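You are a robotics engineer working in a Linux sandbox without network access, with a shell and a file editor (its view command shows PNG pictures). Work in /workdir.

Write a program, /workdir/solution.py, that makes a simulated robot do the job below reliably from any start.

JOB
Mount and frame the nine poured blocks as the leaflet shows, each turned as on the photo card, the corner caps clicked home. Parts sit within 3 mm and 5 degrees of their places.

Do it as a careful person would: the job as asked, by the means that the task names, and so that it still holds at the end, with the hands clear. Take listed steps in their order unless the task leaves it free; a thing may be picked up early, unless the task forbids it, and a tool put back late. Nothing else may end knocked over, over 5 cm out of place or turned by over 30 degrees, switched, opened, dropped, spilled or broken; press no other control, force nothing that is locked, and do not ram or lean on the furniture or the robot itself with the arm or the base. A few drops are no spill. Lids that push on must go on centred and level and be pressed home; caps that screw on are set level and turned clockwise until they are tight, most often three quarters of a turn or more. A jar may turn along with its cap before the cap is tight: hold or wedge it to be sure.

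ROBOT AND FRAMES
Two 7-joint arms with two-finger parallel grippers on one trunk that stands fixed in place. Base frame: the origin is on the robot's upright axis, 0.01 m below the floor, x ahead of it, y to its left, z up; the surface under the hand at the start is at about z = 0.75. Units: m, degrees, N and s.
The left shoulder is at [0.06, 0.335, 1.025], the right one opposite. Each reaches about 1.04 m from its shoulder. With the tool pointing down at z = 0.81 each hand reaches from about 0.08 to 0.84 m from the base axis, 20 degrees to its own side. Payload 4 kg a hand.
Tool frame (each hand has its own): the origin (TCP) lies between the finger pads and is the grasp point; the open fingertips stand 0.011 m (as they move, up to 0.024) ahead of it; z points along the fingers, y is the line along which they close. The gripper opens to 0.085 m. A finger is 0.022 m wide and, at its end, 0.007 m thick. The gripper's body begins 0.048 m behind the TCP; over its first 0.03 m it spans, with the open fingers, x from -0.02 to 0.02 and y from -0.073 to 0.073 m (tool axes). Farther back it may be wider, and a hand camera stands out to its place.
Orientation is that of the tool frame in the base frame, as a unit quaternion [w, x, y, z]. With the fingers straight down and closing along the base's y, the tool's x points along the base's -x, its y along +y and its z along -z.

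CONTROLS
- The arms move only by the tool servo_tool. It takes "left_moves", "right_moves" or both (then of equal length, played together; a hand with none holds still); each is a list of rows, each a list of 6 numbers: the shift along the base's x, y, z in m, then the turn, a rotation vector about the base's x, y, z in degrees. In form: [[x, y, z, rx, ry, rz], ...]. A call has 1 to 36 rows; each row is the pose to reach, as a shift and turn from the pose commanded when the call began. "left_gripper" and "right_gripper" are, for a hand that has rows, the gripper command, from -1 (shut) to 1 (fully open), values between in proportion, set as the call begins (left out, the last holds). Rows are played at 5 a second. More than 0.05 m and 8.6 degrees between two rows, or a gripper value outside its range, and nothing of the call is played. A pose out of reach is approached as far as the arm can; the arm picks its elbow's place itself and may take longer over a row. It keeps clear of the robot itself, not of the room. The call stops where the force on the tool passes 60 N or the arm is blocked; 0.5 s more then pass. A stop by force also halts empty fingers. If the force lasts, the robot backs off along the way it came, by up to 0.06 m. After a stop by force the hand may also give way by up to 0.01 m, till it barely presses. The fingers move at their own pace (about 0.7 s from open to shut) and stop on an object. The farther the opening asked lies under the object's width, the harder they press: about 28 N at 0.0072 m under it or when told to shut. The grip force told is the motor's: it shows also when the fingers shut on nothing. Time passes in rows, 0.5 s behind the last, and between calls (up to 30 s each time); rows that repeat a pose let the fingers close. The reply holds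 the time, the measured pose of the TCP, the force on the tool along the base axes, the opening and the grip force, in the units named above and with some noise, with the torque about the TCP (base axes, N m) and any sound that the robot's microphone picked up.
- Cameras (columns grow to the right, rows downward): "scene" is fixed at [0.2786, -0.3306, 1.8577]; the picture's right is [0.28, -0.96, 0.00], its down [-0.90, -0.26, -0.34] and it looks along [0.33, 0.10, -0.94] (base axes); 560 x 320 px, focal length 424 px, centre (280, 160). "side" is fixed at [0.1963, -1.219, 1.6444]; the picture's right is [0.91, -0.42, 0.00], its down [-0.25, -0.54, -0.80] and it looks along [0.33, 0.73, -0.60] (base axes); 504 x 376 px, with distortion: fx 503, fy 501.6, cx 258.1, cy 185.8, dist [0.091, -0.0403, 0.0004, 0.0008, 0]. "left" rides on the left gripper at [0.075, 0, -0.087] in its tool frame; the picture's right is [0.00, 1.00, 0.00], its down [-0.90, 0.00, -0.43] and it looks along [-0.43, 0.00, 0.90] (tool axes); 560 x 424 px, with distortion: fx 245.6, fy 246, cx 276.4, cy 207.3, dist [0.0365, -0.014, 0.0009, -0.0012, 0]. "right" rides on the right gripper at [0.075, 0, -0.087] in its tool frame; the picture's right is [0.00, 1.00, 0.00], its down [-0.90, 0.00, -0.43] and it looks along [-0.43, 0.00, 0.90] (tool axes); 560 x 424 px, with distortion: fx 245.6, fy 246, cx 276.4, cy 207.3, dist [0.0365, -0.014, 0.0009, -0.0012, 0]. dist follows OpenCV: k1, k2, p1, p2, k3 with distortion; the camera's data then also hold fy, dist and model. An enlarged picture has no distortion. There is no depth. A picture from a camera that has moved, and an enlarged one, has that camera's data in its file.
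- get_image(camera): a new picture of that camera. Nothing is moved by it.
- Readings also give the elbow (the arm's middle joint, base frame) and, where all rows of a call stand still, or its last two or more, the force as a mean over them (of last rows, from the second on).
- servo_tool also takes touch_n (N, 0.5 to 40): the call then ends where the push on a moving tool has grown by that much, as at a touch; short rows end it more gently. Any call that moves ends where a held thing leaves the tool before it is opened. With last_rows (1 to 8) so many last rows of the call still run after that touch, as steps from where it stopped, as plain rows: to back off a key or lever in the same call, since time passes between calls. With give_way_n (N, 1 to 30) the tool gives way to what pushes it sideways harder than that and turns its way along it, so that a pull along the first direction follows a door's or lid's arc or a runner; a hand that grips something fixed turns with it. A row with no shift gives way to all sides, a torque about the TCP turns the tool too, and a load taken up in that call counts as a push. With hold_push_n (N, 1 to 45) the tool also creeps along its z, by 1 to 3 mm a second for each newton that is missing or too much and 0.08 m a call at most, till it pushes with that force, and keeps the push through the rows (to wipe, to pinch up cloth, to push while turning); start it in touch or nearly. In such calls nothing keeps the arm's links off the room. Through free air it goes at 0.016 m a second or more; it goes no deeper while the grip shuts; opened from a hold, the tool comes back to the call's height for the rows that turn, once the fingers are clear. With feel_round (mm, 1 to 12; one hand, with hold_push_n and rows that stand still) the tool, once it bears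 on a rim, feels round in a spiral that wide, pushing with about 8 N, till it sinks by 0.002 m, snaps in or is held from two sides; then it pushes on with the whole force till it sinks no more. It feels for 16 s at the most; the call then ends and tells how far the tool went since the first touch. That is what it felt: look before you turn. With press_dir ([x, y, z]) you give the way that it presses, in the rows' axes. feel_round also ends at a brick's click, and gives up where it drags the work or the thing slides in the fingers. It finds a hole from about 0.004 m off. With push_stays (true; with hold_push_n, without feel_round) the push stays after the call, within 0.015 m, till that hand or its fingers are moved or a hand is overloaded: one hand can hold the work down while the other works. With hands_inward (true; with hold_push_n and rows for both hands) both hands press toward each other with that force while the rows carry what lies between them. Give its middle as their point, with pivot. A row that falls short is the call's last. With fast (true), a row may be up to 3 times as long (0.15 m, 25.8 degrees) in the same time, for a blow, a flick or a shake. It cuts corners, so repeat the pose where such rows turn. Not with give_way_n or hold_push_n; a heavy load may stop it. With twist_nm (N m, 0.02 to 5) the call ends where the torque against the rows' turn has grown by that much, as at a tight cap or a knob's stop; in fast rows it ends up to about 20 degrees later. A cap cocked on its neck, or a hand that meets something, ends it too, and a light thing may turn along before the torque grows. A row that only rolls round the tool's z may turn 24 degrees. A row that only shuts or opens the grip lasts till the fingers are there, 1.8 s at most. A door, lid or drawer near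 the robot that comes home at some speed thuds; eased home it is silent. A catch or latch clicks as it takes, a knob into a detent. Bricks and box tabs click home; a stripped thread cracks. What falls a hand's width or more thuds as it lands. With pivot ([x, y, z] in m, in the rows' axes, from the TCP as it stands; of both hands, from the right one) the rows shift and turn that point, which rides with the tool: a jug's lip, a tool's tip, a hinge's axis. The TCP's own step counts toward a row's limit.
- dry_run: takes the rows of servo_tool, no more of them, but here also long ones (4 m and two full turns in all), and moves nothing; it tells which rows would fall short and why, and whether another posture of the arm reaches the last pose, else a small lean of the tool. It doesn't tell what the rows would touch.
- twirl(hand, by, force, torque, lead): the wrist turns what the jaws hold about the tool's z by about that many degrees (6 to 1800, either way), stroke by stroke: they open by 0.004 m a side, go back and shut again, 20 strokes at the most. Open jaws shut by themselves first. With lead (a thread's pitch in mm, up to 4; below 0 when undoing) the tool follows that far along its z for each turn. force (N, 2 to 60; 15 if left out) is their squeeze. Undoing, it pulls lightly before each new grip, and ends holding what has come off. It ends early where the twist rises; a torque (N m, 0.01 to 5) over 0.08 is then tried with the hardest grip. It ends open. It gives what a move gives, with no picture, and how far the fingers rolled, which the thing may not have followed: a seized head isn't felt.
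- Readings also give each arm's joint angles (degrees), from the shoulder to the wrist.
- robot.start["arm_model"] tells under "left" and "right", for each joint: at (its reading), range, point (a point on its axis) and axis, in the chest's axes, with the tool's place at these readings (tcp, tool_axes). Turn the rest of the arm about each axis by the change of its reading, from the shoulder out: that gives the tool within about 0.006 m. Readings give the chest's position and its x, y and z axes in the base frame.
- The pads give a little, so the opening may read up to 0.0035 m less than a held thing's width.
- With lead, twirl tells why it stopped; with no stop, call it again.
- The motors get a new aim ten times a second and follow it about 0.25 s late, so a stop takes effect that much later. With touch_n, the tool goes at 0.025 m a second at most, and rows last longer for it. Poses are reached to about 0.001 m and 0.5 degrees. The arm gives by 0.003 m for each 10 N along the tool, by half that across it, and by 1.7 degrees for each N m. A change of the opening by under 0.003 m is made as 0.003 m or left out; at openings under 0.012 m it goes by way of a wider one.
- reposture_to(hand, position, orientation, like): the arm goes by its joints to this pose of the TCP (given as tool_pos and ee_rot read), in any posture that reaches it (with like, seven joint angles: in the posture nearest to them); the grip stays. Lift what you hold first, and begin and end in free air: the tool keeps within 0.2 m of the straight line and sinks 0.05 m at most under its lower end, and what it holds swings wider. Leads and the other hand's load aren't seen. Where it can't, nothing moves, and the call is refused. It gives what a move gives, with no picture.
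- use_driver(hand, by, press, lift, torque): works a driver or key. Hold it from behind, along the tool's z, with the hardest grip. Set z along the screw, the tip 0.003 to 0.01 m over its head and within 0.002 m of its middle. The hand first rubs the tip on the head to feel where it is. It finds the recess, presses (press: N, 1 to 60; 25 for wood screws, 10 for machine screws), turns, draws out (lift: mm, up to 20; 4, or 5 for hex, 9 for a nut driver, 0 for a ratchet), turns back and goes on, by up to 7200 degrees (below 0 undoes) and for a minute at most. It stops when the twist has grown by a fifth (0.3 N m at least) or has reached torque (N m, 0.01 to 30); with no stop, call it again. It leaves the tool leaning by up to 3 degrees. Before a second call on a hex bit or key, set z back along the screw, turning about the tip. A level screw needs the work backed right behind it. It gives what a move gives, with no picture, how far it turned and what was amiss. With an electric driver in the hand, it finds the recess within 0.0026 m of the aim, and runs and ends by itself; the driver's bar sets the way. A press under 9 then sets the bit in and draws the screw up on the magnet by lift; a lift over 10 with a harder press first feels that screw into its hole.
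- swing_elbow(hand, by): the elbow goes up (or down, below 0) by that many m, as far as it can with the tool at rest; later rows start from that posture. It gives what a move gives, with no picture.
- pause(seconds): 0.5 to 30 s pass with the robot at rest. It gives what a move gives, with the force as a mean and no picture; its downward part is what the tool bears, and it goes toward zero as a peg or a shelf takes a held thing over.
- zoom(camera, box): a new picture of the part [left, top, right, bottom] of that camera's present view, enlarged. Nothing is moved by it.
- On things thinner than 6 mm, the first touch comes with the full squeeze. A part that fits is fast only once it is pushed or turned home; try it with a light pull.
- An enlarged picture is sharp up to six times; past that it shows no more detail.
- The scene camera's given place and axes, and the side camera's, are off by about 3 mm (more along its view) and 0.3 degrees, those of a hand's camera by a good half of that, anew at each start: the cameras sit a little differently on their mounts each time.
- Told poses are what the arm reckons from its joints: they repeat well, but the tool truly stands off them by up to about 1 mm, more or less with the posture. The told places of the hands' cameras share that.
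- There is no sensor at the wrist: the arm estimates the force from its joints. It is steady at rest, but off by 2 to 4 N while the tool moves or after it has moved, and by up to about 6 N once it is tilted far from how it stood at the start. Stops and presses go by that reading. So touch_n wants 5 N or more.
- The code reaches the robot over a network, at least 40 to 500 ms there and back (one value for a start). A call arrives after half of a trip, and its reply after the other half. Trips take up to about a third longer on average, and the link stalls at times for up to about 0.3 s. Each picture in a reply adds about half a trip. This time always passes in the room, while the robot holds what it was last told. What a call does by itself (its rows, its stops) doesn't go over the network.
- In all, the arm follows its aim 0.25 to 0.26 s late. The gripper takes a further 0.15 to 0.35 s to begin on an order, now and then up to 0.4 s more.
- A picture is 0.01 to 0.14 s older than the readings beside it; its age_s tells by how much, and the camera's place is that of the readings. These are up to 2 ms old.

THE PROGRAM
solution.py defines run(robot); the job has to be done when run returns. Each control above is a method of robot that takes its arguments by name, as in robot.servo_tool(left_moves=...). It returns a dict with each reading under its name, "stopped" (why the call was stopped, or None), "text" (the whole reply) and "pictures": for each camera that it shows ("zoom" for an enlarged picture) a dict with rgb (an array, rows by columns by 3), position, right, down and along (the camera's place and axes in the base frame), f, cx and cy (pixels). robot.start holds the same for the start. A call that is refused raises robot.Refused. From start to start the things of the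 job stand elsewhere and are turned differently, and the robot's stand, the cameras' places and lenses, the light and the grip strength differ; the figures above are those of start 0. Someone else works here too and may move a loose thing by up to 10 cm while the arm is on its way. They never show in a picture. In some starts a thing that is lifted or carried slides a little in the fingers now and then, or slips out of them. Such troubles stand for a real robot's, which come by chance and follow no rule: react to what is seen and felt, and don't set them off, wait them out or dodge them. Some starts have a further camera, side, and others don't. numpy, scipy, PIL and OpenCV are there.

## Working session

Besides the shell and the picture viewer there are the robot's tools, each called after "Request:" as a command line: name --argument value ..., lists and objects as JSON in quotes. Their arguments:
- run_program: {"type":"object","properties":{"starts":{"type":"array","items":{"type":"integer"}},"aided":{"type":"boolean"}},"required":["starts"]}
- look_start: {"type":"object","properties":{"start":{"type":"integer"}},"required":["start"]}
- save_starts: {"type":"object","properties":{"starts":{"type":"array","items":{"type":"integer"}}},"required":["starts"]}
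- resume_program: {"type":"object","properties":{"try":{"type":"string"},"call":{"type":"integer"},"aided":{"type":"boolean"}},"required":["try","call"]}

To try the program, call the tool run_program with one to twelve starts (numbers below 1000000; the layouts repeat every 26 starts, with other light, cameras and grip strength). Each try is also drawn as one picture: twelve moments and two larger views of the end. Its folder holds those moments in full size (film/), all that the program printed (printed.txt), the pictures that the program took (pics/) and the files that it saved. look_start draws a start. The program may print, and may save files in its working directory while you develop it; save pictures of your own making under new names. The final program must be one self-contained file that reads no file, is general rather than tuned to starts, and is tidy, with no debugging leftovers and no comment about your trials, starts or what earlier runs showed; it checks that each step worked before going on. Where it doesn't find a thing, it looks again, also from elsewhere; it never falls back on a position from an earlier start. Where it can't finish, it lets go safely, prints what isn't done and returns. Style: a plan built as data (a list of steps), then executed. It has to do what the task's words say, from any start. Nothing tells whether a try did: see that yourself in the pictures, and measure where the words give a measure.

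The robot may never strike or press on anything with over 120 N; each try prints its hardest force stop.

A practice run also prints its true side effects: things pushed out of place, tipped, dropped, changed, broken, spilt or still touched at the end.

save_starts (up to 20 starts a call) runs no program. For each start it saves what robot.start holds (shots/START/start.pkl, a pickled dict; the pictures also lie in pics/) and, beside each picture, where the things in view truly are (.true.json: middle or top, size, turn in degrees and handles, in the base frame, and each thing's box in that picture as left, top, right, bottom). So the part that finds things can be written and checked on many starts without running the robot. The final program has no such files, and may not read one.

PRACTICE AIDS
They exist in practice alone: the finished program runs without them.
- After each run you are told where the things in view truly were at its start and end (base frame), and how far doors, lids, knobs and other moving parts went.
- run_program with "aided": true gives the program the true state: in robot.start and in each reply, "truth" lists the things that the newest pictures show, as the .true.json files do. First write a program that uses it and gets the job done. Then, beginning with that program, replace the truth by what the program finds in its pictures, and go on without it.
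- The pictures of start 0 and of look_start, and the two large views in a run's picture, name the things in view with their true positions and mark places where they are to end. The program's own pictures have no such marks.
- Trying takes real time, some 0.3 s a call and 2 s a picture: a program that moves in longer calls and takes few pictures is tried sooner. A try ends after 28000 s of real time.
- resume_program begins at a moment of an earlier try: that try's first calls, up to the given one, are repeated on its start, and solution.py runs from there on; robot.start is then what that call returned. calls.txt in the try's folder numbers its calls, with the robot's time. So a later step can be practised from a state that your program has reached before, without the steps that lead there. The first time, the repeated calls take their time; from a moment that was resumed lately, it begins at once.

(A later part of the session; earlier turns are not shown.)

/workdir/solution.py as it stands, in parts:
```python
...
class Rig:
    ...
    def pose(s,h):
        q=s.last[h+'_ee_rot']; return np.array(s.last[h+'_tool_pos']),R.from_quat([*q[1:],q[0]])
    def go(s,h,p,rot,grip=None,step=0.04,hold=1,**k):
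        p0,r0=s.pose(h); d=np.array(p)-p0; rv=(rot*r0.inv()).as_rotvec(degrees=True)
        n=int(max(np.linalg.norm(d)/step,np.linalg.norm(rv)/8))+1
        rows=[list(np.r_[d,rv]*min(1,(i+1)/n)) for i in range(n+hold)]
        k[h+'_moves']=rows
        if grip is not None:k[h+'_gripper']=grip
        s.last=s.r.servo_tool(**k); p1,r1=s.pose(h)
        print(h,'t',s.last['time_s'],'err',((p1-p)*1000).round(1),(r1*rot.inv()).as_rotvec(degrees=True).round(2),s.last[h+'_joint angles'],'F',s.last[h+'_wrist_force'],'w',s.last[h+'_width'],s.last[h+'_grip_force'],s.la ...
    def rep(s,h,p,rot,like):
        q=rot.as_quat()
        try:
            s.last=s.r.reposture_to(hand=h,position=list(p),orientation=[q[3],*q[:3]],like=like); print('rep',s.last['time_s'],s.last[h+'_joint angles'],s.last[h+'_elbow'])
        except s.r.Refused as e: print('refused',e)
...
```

```bash
cd /workdir; df -h . | tail -1; cat > src/p1_base.py <<'E'
"""Mounts nine poured blocks on their backing board and frames them.

The job is a list of steps (make_plan) that Job carries out. Everything is found with
the two hand cameras, which are first calibrated on the board. Poses are 4 x 4 matrices
in the base frame; a part's origin is the middle of its underside. The board's x points
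to its hanger, and a block's x to the top of its tile on the photo card.
"""
import itertools
from dataclasses import dataclass, field

import cv2
import numpy as np
from scipy import ndimage
from scipy.optimize import least_squares, linear_sum_assignment
from scipy.spatial.transform import Rotation

# The kit (m).
BOARD = np.array([0.254, 0.234, 0.012])
POCKET, POCKET_DEPTH, PITCH = 0.0462, 0.003, 0.062
PIN_X, PIN_Y, PIN_RADIUS, PIN_TOP = 0.118, 0.108, 0.003, 0.036
LAP, HOLE_RADIUS = 0.018, 0.0037
SIZE = {"block": np.array([0.045, 0.045, 0.018]), "long rail": np.array([0.254, 0.018, 0.014]),
        "short rail": np.array([0.234, 0.018, 0.014]), "cap": np.array([0.016, 0.016, 0.012])}
POCKETS = [np.array([(1 - row) * PITCH, (1 - column) * PITCH, BOARD[2] - POCKET_DEPTH])
           for row in range(3) for column in range(3)]
PINS = [np.array([x, y, 0.0]) for x in (PIN_X, -PIN_X) for y in (PIN_Y, -PIN_Y)]

# The robot (m).
HANDS = ("right", "left")
SIDE = {"right": -1, "left": 1}
SHOULDER = {hand: np.array([0.06, 0.335 * SIDE[hand], 1.025]) for hand in HANDS}
WRIST_TO_TCP, REACH, FULL_OPENING = 0.3095, 0.72, 0.085
NOMINAL_TABLE = 0.742
UP = np.array([0.0, 0.0, 1.0])
CORNERS = np.array(list(itertools.product((-1, 1), repeat=3)), float)


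class Trouble(Exception):
    """Something did not work out; the step it belongs to may be tried again."""


# ---------------------------------------------------------------- geometry

def frame(position=(0, 0, 0), yaw=0.0, rotation=None):
    pose = np.eye(4)
    c, s = np.cos(np.radians(yaw)), np.sin(np.radians(yaw))
    pose[:3, :3] = [[c, -s, 0], [s, c, 0], [0, 0, 1]] if rotation is None else rotation
    pose[:3, 3] = position
    return pose


def inverse(pose):
    return frame(-pose[:3, :3].T @ pose[:3, 3], rotation=pose[:3, :3].T)


def apply(pose, points):
    return np.asarray(points, float) @ pose[:3, :3].T + pose[:3, 3]


def shifted(pose, shift):
    return frame(shift) @ pose


def at_height(pose, z):
    return shifted(pose, UP * (z - pose[2, 3]))


def from_twist(twist):
    return frame(twist[:3], rotation=cv2.Rodrigues(np.array(twist[3:6], float))[0])


def to_twist(pose):
    return np.r_[pose[:3, 3], Rotation.from_matrix(pose[:3, :3]).as_rotvec()]


def wrap(angle, period=360.0):
    return (angle + period / 2) % period - period / 2


def heading(vector):
    return np.degrees(np.arctan2(vector[..., 1], vector[..., 0]))


def yaw_of(pose):
    return wrap(heading(pose[..., :3, 1]) - 90)


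def tilt_of(pose):
    return np.degrees(np.arccos(np.clip(pose[2, 2], -1, 1)))


def unit(vectors):
    return vectors / (np.linalg.norm(vectors, axis=-1, keepdims=True) + 1e-12)


def apart(pose, other):
    return np.linalg.norm(pose[:2, 3] - other[:2, 3])


def grid(xs, ys, z=0.0):
    x, y = np.meshgrid(xs, ys, indexing="ij")
    return np.stack([x, y, np.full_like(x, z)], axis=-1)


def tool_pose(position, yaw, lean=0.0, roll=0.0):
    """Fingers down, the camera on the side that yaw points to, the fingertips swung that way by lean."""
    turn = Rotation.from_euler("ZYX", [yaw, -lean, 180 + roll], degrees=True)
    return frame(position, rotation=turn.as_matrix())


def bearing(hand, position):
    return heading(np.asarray(position) - SHOULDER[hand])


def tool_numbers(hand, pose):
    """Position, yaw, lean and roll; yaw is unwrapped about the middle of the wrist's range."""
    yaw, pitch, roll = Rotation.from_matrix(pose[:3, :3]).as_euler("ZYX", degrees=True)
    middle = bearing(hand, wrist_of(pose))
    return np.r_[pose[:3, 3], middle + wrap(yaw - middle), -pitch, wrap(roll - 180)]


def wrist_of(pose):
    return pose[..., :3, 3] - WRIST_TO_TCP * pose[..., :3, 2]


def stretch(hand, pose):
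    return np.linalg.norm(wrist_of(pose) - SHOULDER[hand], axis=-1)


def reachable(hand, pose, spare=0.0):
    wrist = wrist_of(pose)
    return ((stretch(hand, pose) < REACH - spare) & (wrist[..., 0] > 0.2)
            & (np.linalg.norm((wrist - SHOULDER[hand])[..., :2], axis=-1) > 0.27)
            & (abs(wrap(yaw_of(pose) - bearing(hand, wrist))) < 155))


def fingertip(opening):
    """How far the fingertips stand ahead of the TCP."""
    return np.sqrt(0.0565 ** 2 - (opening / 2 - 0.0065) ** 2) - 0.0325


def gripper_hulls(opening):
    """The gripper as convex pieces, each given by its corners in the tool frame."""
    def piece(*sections):
        return np.array([[sign * x, y, z] for x, inner, outer, z in sections
                         for sign in (-1, 1) for y in (inner, outer)])
    y, z = opening / 2, fingertip(opening)
    half = [piece((0.011, y, y + 0.007, z), (0.011, y, y + 0.0145, z - 0.038)),
            piece((0.0135, y, y + 0.021, z - 0.037), (0.0145, y + 0.004, y + 0.026, z - 0.068)),
            piece((0.0145, y + 0.015, y + 0.034, z - 0.04), (0.0145, 0.03, 0.066, -0.09)),
            piece((0.0195, y + 0.002, y + 0.02, z - 0.046), (0.0195, 0.005, 0.022, -0.087))]
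    return half + [hull * [1, -1, 1] for hull in half] + [
        piece((0.017, -0.022, 0.022, -0.066), (0.031, -0.04, 0.04, -0.085))]


CAMERA_MOUNT = frame([0.075, 0, -0.087], rotation=np.array([[0, -0.9028, -0.43], [1, 0, 0], [0, -0.43, 0.9028]]))


# ---------------------------------------------------------------- pictures

class View:
    """A picture of a hand camera, with the means to go between the room and its pixels."""

    def __init__(self, picture, tool, opening, correction):
        self.rgb = np.ascontiguousarray(picture["rgb"])
        self.focal = np.array([picture["f"], picture.get("fy", picture["f"])], float)
        self.centre = np.array([picture["cx"], picture["cy"]], float) - 0.5
        self.distortion = np.array(picture.get("dist", np.zeros(5)), float)
        u, _, vt = np.linalg.svd(np.array([picture["right"], picture["down"], picture["along"]], float).T)
        self.told = frame(picture["position"], rotation=u @ vt)
        self.tool, self.opening = tool, opening
        self.correct(correction)

    def correct(self, correction):
        """Takes on a correction of the camera's mount and masks the gripper."""
        self.pose = self.told @ correction
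        self.eye = self.pose[:3, 3]
        self.free = np.ones(self.rgb.shape[:2], np.uint8)
        for hull in gripper_hulls(self.opening):
            corners = (hull[:, None] + 0.0012 * CORNERS).reshape(-1, 3)
            pixels = self.project(apply(self.tool, corners))
            cv2.fillConvexPoly(self.free, cv2.convexHull(np.clip(pixels, -2e4, 2e4).astype(np.int32)), 0)

    def project(self, points):
        local = (points - self.eye) @ self.pose[:3, :3]
        depth = np.maximum(local[..., 2], 1e-3)
        x, y = local[..., 0] / depth, local[..., 1] / depth
        if self.distortion.any():
            k1, k2, p1, p2, k3 = self.distortion
            r2 = np.minimum(x * x + y * y, 2.5)
            gain = 1 + r2 * (k1 + r2 * (k2 + r2 * k3)) + 2 * np.clip(p1 * y + p2 * x, -0.01, 0.01)
            x, y = x * gain + p2 * r2, y * gain + p1 * r2
        return np.stack([x, y], axis=-1) * self.focal + self.centre

    def normalised(self, pixels):
        scaled = (np.asarray(pixels, float).reshape(-1, 1, 2) - self.centre) / self.focal
        return cv2.undistortPoints(scaled, np.eye(3), self.distortion).reshape(-1, 2)

    def read(self, pixels):
        """Colours at a 2-D array of pixels, and which of them show the room."""
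        pixels = np.clip(pixels, -10, 1e4).astype(np.float32)
        colours = cv2.remap(self.rgb.astype(np.float32), pixels, None, cv2.INTER_LINEAR,
                            borderMode=cv2.BORDER_REPLICATE)
        return colours, cv2.remap(self.free, pixels, None, cv2.INTER_NEAREST) > 0

    def sample(self, points):
        return self.read(self.project(points))

    def shows(self, points):
        pixels = np.clip(self.project(np.reshape(points, (-1, 1, 3))), -10, 1e4).astype(np.float32)
        return cv2.remap(self.free, pixels, None, cv2.INTER_NEAREST).ravel() > 0


def hidden(eye, points, boxes):
    """Which points lie, as seen from eye, behind one of the boxes (pose, half sizes)."""
    result = np.zeros(len(points), bool)
    for pose, half in boxes:
        back = inverse(pose)
        start = apply(back, points)
        way = apply(back, eye) - start + 1e-12
        first, second = (-half - start) / way, (half - start) / way
        enter, leave = np.minimum(first, second).max(1), np.maximum(first, second).min(1)
        result |= (enter < leave) & (leave > 0) & (enter < 1)
    return result


# ---------------------------------------------------------------- fitting outlines
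# An outline is an array of rows: a point, the edge's direction there, and the way out of the
# thing across that edge.

def edge(start, end, outward, spacing=0.004, margin=0.002):
    start, end = np.asarray(start, float), np.asarray(end, float)
    length = np.linalg.norm(end - start)
    along = (end - start) / length
    steps = np.linspace(margin, length - margin, max(2, int(length / spacing)))
    return np.hstack([start + steps[:, None] * along, np.tile(np.r_[along, outward], (len(steps), 1))])


def ring(centre, radius, count=32):
    angles = np.linspace(0, 2 * np.pi, count, endpoint=False)
    outward = np.c_[np.cos(angles), np.sin(angles), np.zeros(count)]
    return np.hstack([centre + radius * outward, np.cross(UP, outward), outward])


def flanks(centre, radius, low, high, eye, spacing):
    """The two upright sides of a cylinder as seen from eye."""
    across = unit(np.cross(UP, eye - centre))
    return np.vstack([edge(centre + radius * side + UP * low, centre + radius * side + UP * high,
                           side, spacing, 0.001) for side in (across, -across)])


def turned_inside_out(outline):
    return outline * np.r_[np.ones(6), -np.ones(3)]


def slope(profiles):
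    return ndimage.gaussian_filter1d(profiles, 2.0, axis=1, order=1, mode="nearest")


def dark_to_light(colours):
    red = colours @ np.float32([0.6, 0.4, 0.0])
    return slope(red) / (red.mean(1, keepdims=True) + 20)


def any_change(colours):
    return np.linalg.norm(slope(colours), axis=2) / (1.7 * colours.mean((1, 2))[:, None] + 30)


@dataclass
class Fit:
    pose: np.ndarray
    share: float = 0.0
    count: int = 0
    information: np.ndarray = field(default_factory=lambda: np.zeros((6, 6)))

    def good(self, share=0.6, count=20):
        return self.share >= share and self.count >= count


def seek_edges(view, pose, outline, reach, contrast, blockers):
    """Looks across each visible outline point for the edge in the picture."""
    points = apply(pose, outline[:, :3])
    visible = view.shows(points) & ~hidden(view.eye, points, blockers)
    if not visible.any():
        return None
    outline, points = outline[visible], points[visible]
    pixels = view.project(points)
    along = unit(view.project(points + 1e-4 * outline[:, 3:6] @ pose[:3, :3].T) - pixels)
    out = view.project(points + 1e-4 * outline[:, 6:9] @ pose[:3, :3].T) - pixels
    normal = along[:, ::-1] * [1, -1]
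    normal *= np.where((normal * out).sum(1) < 0, -1, 1)[:, None]
    scale = view.focal[0] / np.maximum((points - view.eye) @ view.pose[:3, 2], 0.03)
    span = np.maximum(reach * scale, 2.0)
    steps = np.arange(-np.ceil(span.max()) - 2, np.ceil(span.max()) + 2.1, 0.5)
    lines = pixels[:, None] + steps[:, None] * normal[:, None]
    reads = [view.read(lines + offset * along[:, None]) for offset in (-1.5, 0, 1.5)]
    strength = contrast(sum(colours for colours, _ in reads) / 3) * reads[1][1]
    peaks = (strength == ndimage.maximum_filter1d(strength, 3, axis=1)) & (abs(steps) <= span[:, None])
    rating = np.where(peaks, strength * (1 - 0.6 * (steps / span[:, None]) ** 2), 0)
    best, rows = np.clip(rating.argmax(1), 1, len(steps) - 2), np.arange(len(points))
    before, top, after = (strength[rows, best + k] for k in (-1, 0, 1))
    offset = steps[best] + 0.25 * np.clip((after - before) / np.maximum(2 * top - before - after, 1e-9), -1, 1)
    weight = np.clip((top * peaks[rows, best] - 0.004) / 0.012, 0, 1)
    return view, outline[:, :3], pixels + offset[:, None] * normal, normal, weight, scale


def fit_outline(views, pose, outline, slack, reaches, contrast=dark_to_light, blockers=()):
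    """Moves pose till outline(eye) lies on the edges in the views.

    slack tells how far the pose may be off along and about its own axes (m, degrees).
    """
    start = pose
    stiffness = np.diag(1 / np.r_[slack[:3], np.radians(slack[3:])] ** 2)
    nudges = [from_twist(1e-5 * row) for row in np.eye(6)]
    for reach in reaches:
        found = [seek_edges(view, pose, outline(apply(inverse(pose), view.eye)), reach, contrast, blockers)
                 for view in views]
        found = [item for item in found if item is not None]
        if not found:
            return Fit(start)
        weight, scale = (np.concatenate([item[k] for item in found]) for k in (4, 5))
        noise = np.maximum(0.45, 0.00012 * scale)

        def misfit(trial):
            return np.concatenate([((view.project(apply(trial, points)) - pixels) * normal).sum(1)
                                   for view, points, pixels, normal, _, _ in found])

        for shrink in (1.0, 0.6, 0.4, 0.25, 0.15, 0.15):
            error = misfit(pose)
            jacobian = np.stack([(misfit(pose @ nudge) - error) / 1e-5 for nudge in nudges], axis=1)
            width = np.maximum(2 * noise, shrink * reach * scale)
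            trust = weight / (1 + (error / width) ** 2) ** 2 / (2 * noise) ** 2
            information = jacobian.T @ (jacobian * trust[:, None])
            pull = jacobian.T @ (trust * error) + stiffness @ to_twist(inverse(start) @ pose)
            pose = pose @ from_twist(-np.linalg.solve(information + stiffness, pull))
    agrees = (abs(misfit(pose)) < 2.5 * noise) & (weight > 0.15)
    return Fit(pose, agrees.mean(), int(agrees.sum()), information)


# ---------------------------------------------------------------- the board

def board_outline(eye, empty=range(9)):
    """The edges of the dark mat, of its empty pockets and of the pins."""
    rows = []
    for centre, half, sign in [(np.zeros(3), BOARD / 2, 1)] + [(POCKETS[k], np.full(3, POCKET / 2), -1) for k in empty]:
        for normal in np.array([[1, 0, 0], [-1, 0, 0], [0, 1, 0], [0, -1, 0]]):
            middle, along = centre + half * normal, half * np.cross(UP, normal)
            wall_seen = (eye - middle) @ (sign * normal) > 0
            middle[2] = BOARD[2] - POCKET_DEPTH * wall_seen
            rows.append(edge(middle - along, middle + along, sign * normal, 0.005, 0.004))
    rows += [turned_inside_out(flanks(pin, PIN_RADIUS, BOARD[2], PIN_TOP - 0.001, eye, 0.003)) for pin in PINS]
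    return np.vstack(rows)


def spot_board(view, table, empty):
    """A rough pose of the board (either way round) from the pattern of its dark mat, and a score."""
    cell = 0.004
    points = grid(np.arange(0.15, 1.1, cell), np.arange(-0.65, 0.65, cell), table + BOARD[2])
    colours, seen = view.sample(points)
    warmth = np.log(colours[..., 0] + 8) * 2 - np.log(colours[..., 2] + 8)
    dark = np.where(seen, np.clip((np.percentile(warmth[seen], 65) - warmth - 0.6) / 0.3, -1, 1), 0)
    local = grid(*[np.arange(-48, 49) * cell] * 2)
    best = (-1.0, None)
    for yaw in range(-90, 90, 3):
        x, y, _ = np.moveaxis(apply(frame(yaw=-yaw), local), -1, 0)
        outside = np.maximum(abs(x) - BOARD[0] / 2, abs(y) - BOARD[1] / 2)
        pocket = ((np.maximum(abs(wrap(x, PITCH)), abs(wrap(y, PITCH))) < POCKET / 2)
                  & (np.maximum(abs(x), abs(y)) < 1.5 * PITCH))
        mat = (outside < 0) & ~pocket
        light = ((outside > 0) & (outside < 0.012)) | (pocket & (len(empty) > 4))
        pattern = (mat / mat.sum() - light / light.sum()) / 2
        score = cv2.filter2D(dark.astype(np.float32), -1, pattern.astype(np.float32), borderType=cv2.BORDER_CONSTANT)
        if score.max() > best[0]:
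            best = (score.max(), frame([*points.reshape(-1, 3)[score.argmax(), :2], table], yaw))
    return best


def goldness(colours):
    logs = np.log(colours + 8.0)
    return (logs[..., 0] + logs[..., 1]) / 2 - logs[..., 2]


def hanger_evidence(view, board):
    """How much the place beyond the board's +x edge looks like the brass hanger; None if unseen."""
    points = apply(board, grid(BOARD[0] / 2 + np.arange(0.004, 0.026, 0.001), np.arange(-0.02, 0.02, 0.001), 0.004))
    colours, seen = view.sample(points)
    if not seen.all():
        return None
    gold = goldness(colours)
    halves = np.split(gold - np.percentile(gold, 30), 2, axis=1)
    return min(np.percentile(half, 92) for half in halves)


def calibrate(views, fits, board):
    """The camera mount's correction and the board's pose that make all views of the board agree."""
    weights = []
    for view, fit in zip(views, fits):
        arm = np.diag(np.r_[[0.00025] * 3, [0.0008] * 3] ** 2)
        spread = np.linalg.inv(fit.information + np.eye(6)) + arm
        weights.append(np.linalg.cholesky(np.linalg.inv(spread)).T)
    seen = [inverse(view.pose) @ fit.pose for view, fit in zip(views, fits)]

    def level(x):
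        return frame(board[:3, 3] + x[6:9], yaw_of(board) + np.degrees(x[9]))

    def misfit(x):
        back, correction = inverse(level(x)), from_twist(x[:6])
        return np.concatenate([weight @ to_twist(back @ view.told @ correction @ pose)
                               for weight, view, pose in zip(weights, views, seen)]
                              + [x[:3] / 0.002, x[3:6] / 0.004])

    x = least_squares(misfit, np.zeros(10), x_scale=1e-3, loss="soft_l1", f_scale=2.0).x
    return from_twist(x[:6]), level(x)


E
cat > src/p3_rig.py <<'E'
# ---------------------------------------------------------------- the arms

class Rig:
    """The robot's controls in terms of absolute poses."""

    def __init__(self, robot):
        self.robot = robot
        self.reply = robot.start
        self.correction = {hand: np.eye(4) for hand in HANDS}
        self.lens = {hand: robot.start["pictures"].get(hand) or robot.get_image(camera=hand)["pictures"][hand]
                     for hand in HANDS}

    def pose(self, hand):
        w, x, y, z = self.reply[hand + "_ee_rot"]
        return frame(self.reply[hand + "_tool_pos"], rotation=Rotation.from_quat([x, y, z, w]).as_matrix())

    def opening(self, hand):
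        return float(np.clip(self.reply[hand + "_width"], 0, FULL_OPENING))

    def force(self, hand):
        return np.array(self.reply[hand + "_wrist_force"], float)

    def play(self, hand, rows, opening=None, **options):
        """Plays rows; tells why they were stopped, if they were."""
        if opening is not None:
            options[hand + "_gripper"] = float(np.clip(2 * opening / FULL_OPENING - 1, -1, 1))
        options[hand + "_moves"] = np.asarray(rows, float).tolist()
        self.reply = self.robot.servo_tool(**options)
        return self.reply["stopped"]

    def rest(self, hand, rows=3, opening=None, **options):
        return self.play(hand, np.zeros((rows, 6)), opening, **options)

    def move(self, hand, *poses, opening=None, step=0.04, rest=0, **options):
        """Goes through the poses, never turning the wrist across the end of its range."""
        path, here = [], tool_numbers(hand, self.pose(hand))
        for pose in poses:
            there = tool_numbers(hand, pose)
            change = there - here
            count = int(max(np.linalg.norm(change[:3]) / step, abs(change[3:]).sum() / 8)) + 1
            path += [here + change * (k + 1) / count for k in range(count)]
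            here = there
        path = [tool_pose(numbers[:3], *numbers[3:]) for numbers in path + [here] * rest]
        origin = self.pose(hand)
        while path:
            rows = [np.r_[pose[:3, 3] - origin[:3, 3], np.degrees(to_twist(pose @ inverse(origin))[3:])]
                    for pose in path[:36]]
            stopped = self.play(hand, rows, opening, **options)
            if stopped:
                return stopped
            origin, path = path[len(rows) - 1], path[36:]
        return None

    def unfold(self, hand):
        """Brings the arm into its working posture: elbow up, the wrist in the middle of its range."""
        for x, y, z in ((0.46, 0.38, 1.05), (0.46, 0.3, 1.1), (0.4, 0.45, 1.12), (0.52, 0.25, 1.05)):
            position = [x, y * SIDE[hand], z]
            try:
                self.reply = self.robot.reposture_to(hand=hand, position=position, orientation=[0, 1, 0, 0],
                                                     like=[0, 15, 0, 90, 0, 75, 0])
                if not self.reply["stopped"]:
                    return
            except self.robot.Refused:
                shift = np.array(position) - self.pose(hand)[:3, 3]
                self.play(hand, np.linspace(0, 1, 21)[1:, None] * np.r_[shift, 0, 0, 0])
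        raise Trouble(f"the {hand} arm can't take its working posture")

    def view(self, hand, points=None):
        """A picture of the hand's camera, enlarged round the points if any are given."""
        tool = self.pose(hand)
        whole = dict(self.lens[hand])
        camera = tool @ CAMERA_MOUNT
        whole.update(position=camera[:3, 3], right=camera[:3, 0], down=camera[:3, 1], along=camera[:3, 2])
        size, part = np.array(whole["rgb"].shape[1::-1], float), 1.0
        if points is not None:
            pixels = np.clip(View(whole, tool, 0.0, self.correction[hand]).project(points), 0, size)
            part = max(((np.ptp(pixels, axis=0) + 12) / size).max(), 0.2)
        if part > 0.85:
            picture = self.robot.get_image(camera=hand)["pictures"][hand]
        else:
            half = part * size / 2
            middle = np.clip((pixels.min(0) + pixels.max(0)) / 2, half, size - half)
            box = [int(round(value)) for value in np.r_[middle - half, middle + half]]
            picture = self.robot.zoom(camera=hand, box=box)["pictures"]["zoom"]
        return View(picture, tool, self.opening(hand), self.correction[hand])


def camera_pose(hand, point, yaw, lean, distance, ahead=12.0):
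    """A tool pose whose camera sees point clear of the fingers, drawn in till it is within reach."""
    turn = tool_pose([0, 0, 0], yaw, lean)
    camera = turn @ CAMERA_MOUNT
    sight = camera[:3, :3] @ [0, -np.sin(np.radians(ahead)), np.cos(np.radians(ahead))]
    return within_reach(hand, shifted(turn, point - distance * sight - camera[:3, 3]))


def within_reach(hand, pose):
    arm = wrist_of(pose) - SHOULDER[hand]
    level = np.linalg.norm(arm[:2])
    wanted = np.clip(level, 0.28, np.sqrt((REACH - 0.005) ** 2 - arm[2] ** 2))
    return shifted(pose, np.r_[arm[:2] * (wanted / level - 1), 0])


E
cat > rec.py <<'E'


import pickle as _pk
class _Rec:
    def __init__(s, r): s._r=r; s.start=r.start; s.Refused=r.Refused; s.log=[('start',{},s._strip(r.start))]
    def _strip(s, o):
        o=dict(o); o['pictures']={k:{a:(b if a!='rgb' else None) for a,b in v.items()} for k,v in o.get('pictures',{}).items()}; return o
    def __getattr__(s, n):
        def f(**k):
            try: o=getattr(s._r,n)(**k)
            except s.Refused as e:
                s.log.append((n,k,str(e))); print('REFUSED',n,e); raise
            s.log.append((n,k,s._strip(o))); return o
        return f
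_run=run
def run(robot):
    r=_Rec(robot)
    try: _run(r)
    finally: _pk.dump(r.log,open('rec.pkl','wb'))
E
cat src/p1_base.py src/p3_rig.py > solution.py; cat >> solution.py <<'E'
def run(robot):
    g=Rig(robot)
    t=[t for t in robot.start['truth'] if 'board' in t['name']][0]
    B=np.array(t['centre']); B[2]=t['foot_top_z'][0]
    for h in HANDS: g.unfold(h)
    for h in HANDS:
        s=SIDE[h]
        for x,y,lean in ((0.38,0.42,15),(0.38,0.12,15),(0.63,0.12,30),(0.63,0.42,30)):
            g.move(h,within_reach(h,tool_pose([x,y*s,0.99],0,lean)),opening=0,rest=3); g.view(h)
        for y in (-0.3,0.0) if h=='right' else (0.2,):
            g.move(h,tool_pose([0.64,B[1]+y,1.12],0,50),rest=3); g.view(h)
        b=bearing(h,B)
        for yaw,lean,d in ((0,40,0.24),(70,20,0.24),(0,10,0.2),(-70,20,0.24)):
            g.move(h,camera_pose(h,B,b+yaw,lean,d),rest=3); g.view(h)
        g.move(h,tool_pose([0.42,0.5*s,1.02],0,0))
E
cat rec.py >> solution.py
```

```text
/dev/vda        252G  1.5G   80G   2% /
```

Request:
run_program --starts '[0,4,5,7,11,13,15,19,22,23]' --aided true

```text
start 0: the program ran to its end; ended at 89 s after 42 calls; force stops 0; side effects: none; picture: runs/006_start0/film.png
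truly, at the start (base frame, m): backing board middle [0.519, -0.177, 0.768], turned 86.0 degrees; purple poured block middle [0.61, -0.53, 0.759], turned -1.0 degrees; pink poured block middle [0.773, -0.561, 0.759], turned 131.0 degrees; red poured block middle [0.476, -0.534, 0.759], turned 49.0 degrees; blue poured block middle [0.795, -0.428, 0.759], turned -161.0 degrees; white poured block middle [0.692, -0.442, 0.759], turned 78.0 degrees; orange poured block middle [0.737, -0.143, 0.759], turned -115.0 degrees; teal poured block middle [0.567, -0.446, 0.759], turned -105.0 degrees; green poured block middle [0.783, -0.241, 0.759], turned 161.0 degrees; yellow poured block middle [0.434, -0.349, 0.759], turned -166.0 degrees; long frame rail middle [0.64, 0.013, 0.757], turned 176.0 degrees; short frame rail middle [0.673, 0.052, 0.757], turned -1.0 degrees; long frame rail middle [0.698, 0.101, 0.757], turned -8.0 degrees; short frame rail middle [0.801, 0.169, 0.757], turned 3.0 degrees; corner cap middle [0.568, 0.303, 0.756], turned 42.0 degrees; corner cap middle [0.767, 0.293, 0.756], turned 167.0 degrees
truly, at the end (base frame, m): backing board middle [0.519, -0.177, 0.768], turned 86.0 degrees; purple poured block middle [0.61, -0.53, 0.759], turned -1.0 degrees; pink poured block middle [0.773, -0.561, 0.759], turned 131.0 degrees; red poured block middle [0.476, -0.534, 0.759], turned 49.0 degrees; blue poured block middle [0.795, -0.428, 0.759], turned -161.0 degrees; white poured block middle [0.692, -0.442, 0.759], turned 78.0 degrees; orange poured block middle [0.737, -0.143, 0.759], turned -115.0 degrees; teal poured block middle [0.567, -0.446, 0.759], turned -105.0 degrees; green poured block middle [0.783, -0.241, 0.759], turned 161.0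 degrees; yellow poured block middle [0.434, -0.349, 0.759], turned -166.0 degrees; long frame rail middle [0.64, 0.013, 0.757], turned 176.0 degrees; short frame rail middle [0.673, 0.052, 0.757], turned -1.0 degrees; long frame rail middle [0.698, 0.101, 0.757], turned -8.0 degrees; short frame rail middle [0.801, 0.169, 0.757], turned 3.0 degrees; corner cap middle [0.568, 0.303, 0.756], turned 42.0 degrees; corner cap middle [0.767, 0.293, 0.756], turned 167.0 degrees

start 4: the program ran to its end; ended at 79 s after 42 calls; force stops 0; side effects: none; picture: runs/006_start4/film.png
truly, at the start (base frame, m): backing board middle [0.638, -0.033, 0.76], turned -86.0 degrees; purple poured block middle [0.607, -0.49, 0.751], turned 178.0 degrees; pink poured block middle [0.727, -0.39, 0.751], turned -4.0 degrees; red poured block middle [0.433, -0.235, 0.751], turned 69.0 degrees; blue poured block middle [0.703, -0.2, 0.751], turned -119.0 degrees; white poured block middle [0.565, -0.356, 0.751], turned 85.0 degrees; orange poured block middle [0.599, -0.224, 0.751], turned -98.0 degrees; teal poured block middle [0.685, -0.298, 0.751], turned 57.0 degrees; green poured block middle [0.654, -0.415, 0.751], turned 100.0 degrees; yellow poured block middle [0.526, -0.226, 0.751], turned -82.0 degrees; long frame rail middle [0.409, -0.031, 0.749], turned -90.0 degrees; short frame rail middle [0.613, 0.2, 0.749], turned -10.0 degrees; long frame rail middle [0.76, 0.447, 0.749], turned -89.0 degrees; short frame rail middle [0.595, 0.287, 0.749], turned 16.0 degrees; corner cap middle [0.507, 0.367, 0.748], turned 83.0 degrees; corner cap middle [0.542, 0.132, 0.748], turned 18.0 degrees
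truly, at the end (base frame, m): backing board middle [0.638, -0.033, 0.76], turned -86.0 degrees; purple poured block middle [0.607, -0.49, 0.751], turned 178.0 degrees; pink poured block middle [0.727, -0.39, 0.751], turned -4.0 degrees; red poured block middle [0.433, -0.235, 0.751], turned 69.0 degrees; blue poured block middle [0.703, -0.2, 0.751], turned -119.0 degrees; white poured block middle [0.565, -0.356, 0.751], turned 85.0 degrees; orange poured block middle [0.599, -0.224, 0.751], turned -98.0 degrees; teal poured block middle [0.685, -0.298, 0.751], turned 57.0 degrees; green poured block middle [0.654, -0.415, 0.751], turned 100.0 degrees; yellow poured block middle [0.526, -0.226, 0.751], turned -82.0 degrees; long frame rail middle [0.409, -0.031, 0.749], turned -90.0 degrees; short frame rail middle [0.613, 0.2, 0.749], turned -10.0 degrees; long frame rail middle [0.76, 0.447, 0.749], turned -89.0 degrees; short frame rail middle [0.595, 0.287, 0.749], turned 16.0 degrees; corner cap middle [0.507, 0.367, 0.748], turned 83.0 degrees; corner cap middle [0.542, 0.132, 0.748], turned 18.0 degrees

start 5: the program ran to its end; ended at 81 s after 42 calls; force stops 0; side effects: none; picture: runs/006_start5/film.png
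truly, at the start (base frame, m): backing board middle [0.558, 0.013, 0.749], turned 87.0 degrees; purple poured block middle [0.602, -0.176, 0.74], turned -129.0 degrees; pink poured block middle [0.619, -0.274, 0.74], turned -116.0 degrees; red poured block middle [0.759, -0.106, 0.74], turned 76.0 degrees; blue poured block middle [0.73, -0.285, 0.74], turned 31.0 degrees; white poured block middle [0.443, -0.29, 0.74], turned -117.0 degrees; orange poured block middle [0.471, -0.376, 0.74], turned -72.0 degrees; teal poured block middle [0.618, -0.408, 0.74], turned 6.0 degrees; green poured block middle [0.701, -0.198, 0.74], turned 74.0 degrees; yellow poured block middle [0.518, -0.198, 0.74], turned -63.0 degrees; long frame rail middle [0.6, 0.154, 0.738], turned -4.0 degrees; short frame rail middle [0.681, 0.201, 0.738], turned -3.0 degrees; long frame rail middle [0.788, 0.448, 0.738], turned 12.0 degrees; short frame rail middle [0.423, 0.359, 0.738], turned -80.0 degrees; corner cap middle [0.653, 0.251, 0.737], turned 152.0 degrees; corner cap middle [0.944, 0.358, 0.737], turned -127.0 degrees
truly, at the end (base frame, m): backing board middle [0.558, 0.013, 0.749], turned 87.0 degrees; purple poured block middle [0.602, -0.176, 0.74], turned -129.0 degrees; pink poured block middle [0.619, -0.274, 0.74], turned -116.0 degrees; red poured block middle [0.759, -0.106, 0.74], turned 76.0 degrees; blue poured block middle [0.73, -0.285, 0.74], turned 31.0 degrees; white poured block middle [0.443, -0.29, 0.74], turned -117.0 degrees; orange poured block middle [0.471, -0.376, 0.74], turned -72.0 degrees; teal poured block middle [0.618, -0.408, 0.74], turned 6.0 degrees; green poured block middle [0.701, -0.198, 0.74], turned 74.0 degrees; yellow poured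 block middle [0.518, -0.198, 0.74], turned -63.0 degrees; long frame rail middle [0.6, 0.154, 0.738], turned -4.0 degrees; short frame rail middle [0.681, 0.201, 0.738], turned -3.0 degrees; long frame rail middle [0.788, 0.448, 0.738], turned 12.0 degrees; short frame rail middle [0.423, 0.359, 0.738], turned -80.0 degrees; corner cap middle [0.944, 0.358, 0.737], turned -127.0 degrees; corner cap middle [0.508, 0.246, 0.737], turned -16.0 degrees

start 7: the program ran to its end; ended at 103 s after 42 calls; force stops 0; side effects: none; picture: runs/006_start7/film.png
truly, at the start (base frame, m): backing board middle [0.65, -0.134, 0.75], turned -83.0 degrees; purple poured block middle [0.648, -0.438, 0.741], turned 13.0 degrees; pink poured block middle [0.761, -0.421, 0.741], turned -117.0 degrees; red poured block middle [0.695, -0.539, 0.741], turned 83.0 degrees; blue poured block middle [0.781, -0.341, 0.741], turned 176.0 degrees; white poured block middle [0.536, -0.579, 0.741], turned -19.0 degrees; orange poured block middle [0.434, -0.422, 0.741], turned -28.0 degrees; teal poured block middle [0.578, -0.417, 0.741], turned -100.0 degrees; green poured block middle [0.792, -0.498, 0.741], turned 109.0 degrees; yellow poured block middle [0.654, -0.354, 0.741], turned -138.0 degrees; long frame rail middle [0.629, 0.046, 0.739], turned 2.0 degrees; short frame rail middle [0.597, 0.156, 0.739], turned -177.0 degrees; long frame rail middle [0.593, 0.1, 0.739], turned 7.0 degrees; short frame rail middle [0.475, 0.199, 0.739], turned -4.0 degrees; corner cap middle [0.693, 0.353, 0.738], turned -69.0 degrees; corner cap middle [0.753, 0.215, 0.738], turned 151.0 degrees
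truly, at the end (base frame, m): backing board middle [0.65, -0.134, 0.75], turned -83.0 degrees; purple poured block middle [0.648, -0.438, 0.741], turned 13.0 degrees; pink poured block middle [0.761, -0.421, 0.741], turned -117.0 degrees; red poured block middle [0.695, -0.539, 0.741], turned 83.0 degrees; blue poured block middle [0.781, -0.341, 0.741], turned 176.0 degrees; white poured block middle [0.536, -0.579, 0.741], turned -19.0 degrees; orange poured block middle [0.434, -0.422, 0.741], turned -28.0 degrees; teal poured block middle [0.578, -0.417, 0.741], turned -100.0 degrees; green poured block middle [0.792, -0.498, 0.741], turned 109.0 degrees; yellow poured block middle [0.654, -0.354, 0.741], turned -138.0 degrees; long frame rail middle [0.629, 0.046, 0.739], turned 2.0 degrees; short frame rail middle [0.597, 0.156, 0.739], turned -177.0 degrees; long frame rail middle [0.593, 0.1, 0.739], turned 7.0 degrees; short frame rail middle [0.475, 0.199, 0.739], turned -4.0 degrees; corner cap middle [0.753, 0.215, 0.738], turned 151.0 degrees; corner cap middle [0.708, 0.21, 0.738], turned 150.0 degrees

start 11: the program ran to its end; ended at 91 s after 42 calls; force stops 0; side effects: none; picture: runs/006_start11/film.png
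truly, at the start (base frame, m): backing board middle [0.667, 0.082, 0.75], turned -82.0 degrees; purple poured block middle [0.636, -0.095, 0.741], turned -7.0 degrees; pink poured block middle [0.855, -0.269, 0.741], turned -64.0 degrees; red poured block middle [0.471, -0.128, 0.741], turned -116.0 degrees; blue poured block middle [0.82, -0.16, 0.741], turned 123.0 degrees; white poured block middle [0.773, -0.284, 0.741], turned 102.0 degrees; orange poured block middle [0.728, -0.097, 0.741], turned 14.0 degrees; teal poured block middle [0.637, -0.311, 0.741], turned 12.0 degrees; green poured block middle [0.667, -0.167, 0.741], turned 123.0 degrees; yellow poured block middle [0.563, -0.14, 0.741], turned 112.0 degrees; long frame rail middle [0.613, 0.236, 0.739], turned 14.0 degrees; short frame rail middle [0.646, 0.307, 0.739], turned 15.0 degrees; long frame rail middle [0.677, 0.363, 0.739], turned 13.0 degrees; short frame rail middle [0.811, 0.511, 0.739], turned -81.0 degrees; corner cap middle [0.469, 0.488, 0.738], turned -28.0 degrees; corner cap middle [0.53, 0.5, 0.738], turned -173.0 degrees
truly, at the end (base frame, m): backing board middle [0.667, 0.082, 0.75], turned -82.0 degrees; purple poured block middle [0.636, -0.095, 0.741], turned -7.0 degrees; pink poured block middle [0.855, -0.269, 0.741], turned -64.0 degrees; red poured block middle [0.471, -0.128, 0.741], turned -116.0 degrees; blue poured block middle [0.82, -0.16, 0.741], turned 123.0 degrees; white poured block middle [0.773, -0.284, 0.741], turned 102.0 degrees; orange poured block middle [0.728, -0.097, 0.741], turned 14.0 degrees; teal poured block middle [0.637, -0.311, 0.741], turned 12.0 degrees; green poured block middle [0.667, -0.167, 0.741], turned 123.0 degrees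; yellow poured block middle [0.563, -0.14, 0.741], turned 112.0 degrees; long frame rail middle [0.613, 0.236, 0.739], turned 14.0 degrees; short frame rail middle [0.646, 0.307, 0.739], turned 15.0 degrees; long frame rail middle [0.677, 0.363, 0.739], turned 13.0 degrees; short frame rail middle [0.811, 0.511, 0.739], turned -81.0 degrees; corner cap middle [0.469, 0.488, 0.738], turned -28.0 degrees; corner cap middle [0.53, 0.5, 0.738], turned -173.0 degrees

start 13: the program ran to its end; ended at 82 s after 42 calls; force stops 0; side effects: none; picture: runs/006_start13/film.png
truly, at the start (base frame, m): backing board middle [0.722, -0.05, 0.753], turned -87.0 degrees; purple poured block middle [0.697, -0.331, 0.744], turned -40.0 degrees; pink poured block middle [0.626, -0.526, 0.744], turned -127.0 degrees; red poured block middle [0.853, -0.436, 0.744], turned -15.0 degrees; blue poured block middle [0.829, -0.292, 0.744], turned 21.0 degrees; white poured block middle [0.532, -0.384, 0.744], turned -158.0 degrees; orange poured block middle [0.645, -0.249, 0.744], turned -101.0 degrees; teal poured block middle [0.497, -0.274, 0.744], turned 65.0 degrees; green poured block middle [0.676, -0.41, 0.744], turned 122.0 degrees; yellow poured block middle [0.717, -0.5, 0.744], turned -121.0 degrees; long frame rail middle [0.737, 0.114, 0.742], turned -1.0 degrees; short frame rail middle [0.732, 0.183, 0.742], turned -3.0 degrees; long frame rail middle [0.73, 0.227, 0.742], turned -2.0 degrees; short frame rail middle [0.923, 0.295, 0.742], turned -111.0 degrees; corner cap middle [0.782, 0.286, 0.741], turned 48.0 degrees; corner cap middle [0.741, 0.339, 0.741], turned -83.0 degrees
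truly, at the end (base frame, m): backing board middle [0.722, -0.05, 0.753], turned -87.0 degrees; purple poured block middle [0.697, -0.331, 0.744], turned -40.0 degrees; pink poured block middle [0.626, -0.526, 0.744], turned -127.0 degrees; red poured block middle [0.853, -0.436, 0.744], turned -15.0 degrees; blue poured block middle [0.829, -0.292, 0.744], turned 21.0 degrees; white poured block middle [0.532, -0.384, 0.744], turned -158.0 degrees; orange poured block middle [0.645, -0.249, 0.744], turned -101.0 degrees; teal poured block middle [0.497, -0.274, 0.744], turned 65.0 degrees; green poured block middle [0.676, -0.41, 0.744], turned 122.0 degrees; yellow poured block middle [0.717, -0.5, 0.744], turned -121.0 degrees; long frame rail middle [0.737, 0.114, 0.742], turned -1.0 degrees; short frame rail middle [0.732, 0.183, 0.742], turned -3.0 degrees; long frame rail middle [0.73, 0.227, 0.742], turned -2.0 degrees; short frame rail middle [0.923, 0.295, 0.742], turned -111.0 degrees; corner cap middle [0.782, 0.286, 0.741], turned 48.0 degrees; corner cap middle [0.741, 0.339, 0.741], turned -83.0 degrees

start 15: the program ran to its end; ended at 88 s after 42 calls; force stops 0; side effects: none; picture: runs/006_start15/film.png
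truly, at the start (base frame, m): backing board middle [0.656, -0.092, 0.752], turned -94.0 degrees; purple poured block middle [0.698, -0.517, 0.743], turned 40.0 degrees; pink poured block middle [0.637, -0.587, 0.743], turned 5.0 degrees; red poured block middle [0.478, -0.314, 0.743], turned 51.0 degrees; blue poured block middle [0.639, -0.285, 0.743], turned 59.0 degrees; white poured block middle [0.622, -0.516, 0.743], turned 85.0 degrees; orange poured block middle [0.389, -0.377, 0.743], turned -92.0 degrees; teal poured block middle [0.375, -0.451, 0.743], turned 174.0 degrees; green poured block middle [0.719, -0.344, 0.743], turned 45.0 degrees; yellow poured block middle [0.56, -0.395, 0.743], turned -150.0 degrees; long frame rail middle [0.686, 0.052, 0.741], turned -5.0 degrees; short frame rail middle [0.515, 0.156, 0.741], turned 168.0 degrees; long frame rail middle [0.917, 0.326, 0.741], turned -148.0 degrees; short frame rail middle [0.63, 0.216, 0.741], turned -5.0 degrees; corner cap middle [0.743, 0.103, 0.74], turned -1.0 degrees; corner cap middle [0.561, 0.313, 0.74], turned 116.0 degrees
truly, at the end (base frame, m): backing board middle [0.656, -0.092, 0.752], turned -94.0 degrees; purple poured block middle [0.698, -0.517, 0.743], turned 40.0 degrees; pink poured block middle [0.637, -0.587, 0.743], turned 5.0 degrees; red poured block middle [0.478, -0.314, 0.743], turned 51.0 degrees; blue poured block middle [0.639, -0.285, 0.743], turned 59.0 degrees; white poured block middle [0.622, -0.516, 0.743], turned 85.0 degrees; orange poured block middle [0.389, -0.377, 0.743], turned -92.0 degrees; teal poured block middle [0.375, -0.451, 0.743], turned 174.0 degrees; green poured block middle [0.719, -0.344, 0.743], turned 45.0 degrees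; yellow poured block middle [0.56, -0.395, 0.743], turned -150.0 degrees; long frame rail middle [0.686, 0.052, 0.741], turned -5.0 degrees; short frame rail middle [0.515, 0.156, 0.741], turned 168.0 degrees; long frame rail middle [0.917, 0.326, 0.741], turned -148.0 degrees; short frame rail middle [0.63, 0.216, 0.741], turned -5.0 degrees; corner cap middle [0.743, 0.103, 0.74], turned -1.0 degrees; corner cap middle [0.561, 0.313, 0.74], turned 116.0 degrees

start 19: the program ran to its end; ended at 83 s after 42 calls; force stops 0; side effects: none; picture: runs/006_start19/film.png
truly, at the start (base frame, m): backing board middle [0.685, -0.133, 0.761], turned -96.0 degrees; purple poured block middle [0.604, -0.455, 0.752], turned -81.0 degrees; pink poured block middle [0.402, -0.154, 0.752], turned -114.0 degrees; red poured block middle [0.677, -0.397, 0.752], turned -6.0 degrees; blue poured block middle [0.749, -0.495, 0.752], turned 60.0 degrees; white poured block middle [0.58, -0.336, 0.752], turned 163.0 degrees; orange poured block middle [0.513, -0.529, 0.752], turned -73.0 degrees; teal poured block middle [0.672, -0.57, 0.752], turned 101.0 degrees; green poured block middle [0.735, -0.336, 0.752], turned -172.0 degrees; yellow poured block middle [0.492, -0.352, 0.752], turned 89.0 degrees; long frame rail middle [0.577, 0.064, 0.75], turned -12.0 degrees; short frame rail middle [0.774, 0.066, 0.75], turned -12.0 degrees; long frame rail middle [0.805, 0.102, 0.75], turned -12.0 degrees; short frame rail middle [0.725, 0.272, 0.75], turned 168.0 degrees; corner cap middle [0.548, 0.186, 0.749], turned 68.0 degrees; corner cap middle [0.807, 0.01, 0.749], turned -155.0 degrees
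truly, at the end (base frame, m): backing board middle [0.685, -0.133, 0.761], turned -96.0 degrees; purple poured block middle [0.604, -0.455, 0.752], turned -81.0 degrees; pink poured block middle [0.402, -0.154, 0.752], turned -114.0 degrees; red poured block middle [0.677, -0.397, 0.752], turned -6.0 degrees; blue poured block middle [0.749, -0.495, 0.752], turned 60.0 degrees; white poured block middle [0.58, -0.336, 0.752], turned 163.0 degrees; orange poured block middle [0.513, -0.529, 0.752], turned -73.0 degrees; teal poured block middle [0.672, -0.57, 0.752], turned 101.0 degrees; green poured block middle [0.735, -0.336, 0.752], turned -172.0 degrees; yellow poured block middle [0.492, -0.352, 0.752], turned 89.0 degrees; long frame rail middle [0.577, 0.064, 0.75], turned -12.0 degrees; short frame rail middle [0.774, 0.066, 0.75], turned -12.0 degrees; long frame rail middle [0.805, 0.102, 0.75], turned -12.0 degrees; short frame rail middle [0.725, 0.272, 0.75], turned 168.0 degrees; corner cap middle [0.548, 0.186, 0.749], turned 68.0 degrees; corner cap middle [0.807, 0.01, 0.749], turned -155.0 degrees

start 22: the program ran to its end; ended at 86 s after 42 calls; force stops 0; side effects: none; picture: runs/006_start22/film.png
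truly, at the start (base frame, m): backing board middle [0.667, -0.189, 0.752], turned -99.0 degrees; purple poured block middle [0.553, -0.642, 0.743], turned -103.0 degrees; pink poured block middle [0.495, -0.45, 0.743], turned -24.0 degrees; red poured block middle [0.426, -0.319, 0.743], turned -142.0 degrees; blue poured block middle [0.733, -0.519, 0.743], turned 42.0 degrees; white poured block middle [0.682, -0.622, 0.743], turned 133.0 degrees; orange poured block middle [0.582, -0.399, 0.743], turned 13.0 degrees; teal poured block middle [0.603, -0.501, 0.743], turned 16.0 degrees; green poured block middle [0.722, -0.384, 0.743], turned 14.0 degrees; yellow poured block middle [0.512, -0.556, 0.743], turned 127.0 degrees; long frame rail middle [0.706, -0.015, 0.741], turned -10.0 degrees; short frame rail middle [0.861, 0.236, 0.741], turned 8.0 degrees; long frame rail middle [0.829, 0.057, 0.741], turned -10.0 degrees; short frame rail middle [0.446, 0.092, 0.741], turned 20.0 degrees; corner cap middle [0.51, -0.034, 0.74], turned 39.0 degrees; corner cap middle [0.908, 0.132, 0.74], turned 176.0 degrees
truly, at the end (base frame, m): backing board middle [0.667, -0.189, 0.752], turned -99.0 degrees; purple poured block middle [0.553, -0.642, 0.743], turned -103.0 degrees; pink poured block middle [0.495, -0.45, 0.743], turned -24.0 degrees; red poured block middle [0.426, -0.319, 0.743], turned -142.0 degrees; blue poured block middle [0.733, -0.519, 0.743], turned 42.0 degrees; white poured block middle [0.682, -0.622, 0.743], turned 133.0 degrees; orange poured block middle [0.582, -0.399, 0.743], turned 13.0 degrees; teal poured block middle [0.603, -0.501, 0.743], turned 16.0 degrees; green poured block middle [0.722, -0.384, 0.743], turned 14.0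 degrees; yellow poured block middle [0.512, -0.556, 0.743], turned 127.0 degrees; long frame rail middle [0.706, -0.015, 0.741], turned -10.0 degrees; short frame rail middle [0.861, 0.236, 0.741], turned 8.0 degrees; long frame rail middle [0.829, 0.057, 0.741], turned -10.0 degrees; short frame rail middle [0.446, 0.092, 0.741], turned 20.0 degrees; corner cap middle [0.51, -0.034, 0.74], turned 39.0 degrees; corner cap middle [0.908, 0.132, 0.74], turned 176.0 degrees

start 23: the program ran to its end; ended at 90 s after 42 calls; force stops 0; side effects: none; picture: runs/006_start23/film.png
truly, at the start (base frame, m): backing board middle [0.633, 0.069, 0.748], turned -88.0 degrees; purple poured block middle [0.769, -0.344, 0.739], turned 59.0 degrees; pink poured block middle [0.73, -0.236, 0.739], turned -103.0 degrees; red poured block middle [0.773, -0.119, 0.739], turned 134.0 degrees; blue poured block middle [0.463, -0.115, 0.739], turned -80.0 degrees; white poured block middle [0.595, -0.108, 0.739], turned -168.0 degrees; orange poured block middle [0.595, -0.222, 0.739], turned 119.0 degrees; teal poured block middle [0.372, -0.147, 0.739], turned 78.0 degrees; green poured block middle [0.548, -0.351, 0.739], turned -176.0 degrees; yellow poured block middle [0.675, -0.41, 0.739], turned -76.0 degrees; long frame rail middle [0.61, 0.236, 0.737], turned 3.0 degrees; short frame rail middle [0.636, 0.275, 0.737], turned 3.0 degrees; long frame rail middle [0.627, 0.321, 0.737], turned -1.0 degrees; short frame rail middle [0.54, 0.382, 0.737], turned -1.0 degrees; corner cap middle [0.69, 0.394, 0.736], turned -147.0 degrees; corner cap middle [0.464, 0.331, 0.736], turned -64.0 degrees
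truly, at the end (base frame, m): backing board middle [0.633, 0.069, 0.748], turned -88.0 degrees; purple poured block middle [0.769, -0.344, 0.739], turned 59.0 degrees; pink poured block middle [0.73, -0.236, 0.739], turned -103.0 degrees; red poured block middle [0.773, -0.119, 0.739], turned 134.0 degrees; blue poured block middle [0.463, -0.115, 0.739], turned -80.0 degrees; white poured block middle [0.595, -0.108, 0.739], turned -168.0 degrees; orange poured block middle [0.595, -0.222, 0.739], turned 119.0 degrees; teal poured block middle [0.372, -0.147, 0.739], turned 78.0 degrees; green poured block middle [0.548, -0.351, 0.739], turned -176.0 degrees; yellow poured block middle [0.675, -0.41, 0.739], turned -76.0 degrees; long frame rail middle [0.61, 0.236, 0.737], turned 3.0 degrees; short frame rail middle [0.636, 0.275, 0.737], turned 3.0 degrees; long frame rail middle [0.627, 0.321, 0.737], turned -1.0 degrees; short frame rail middle [0.54, 0.382, 0.737], turned -1.0 degrees; corner cap middle [0.69, 0.394, 0.736], turned -147.0 degrees; corner cap middle [0.464, 0.331, 0.736], turned -64.0 degrees
```

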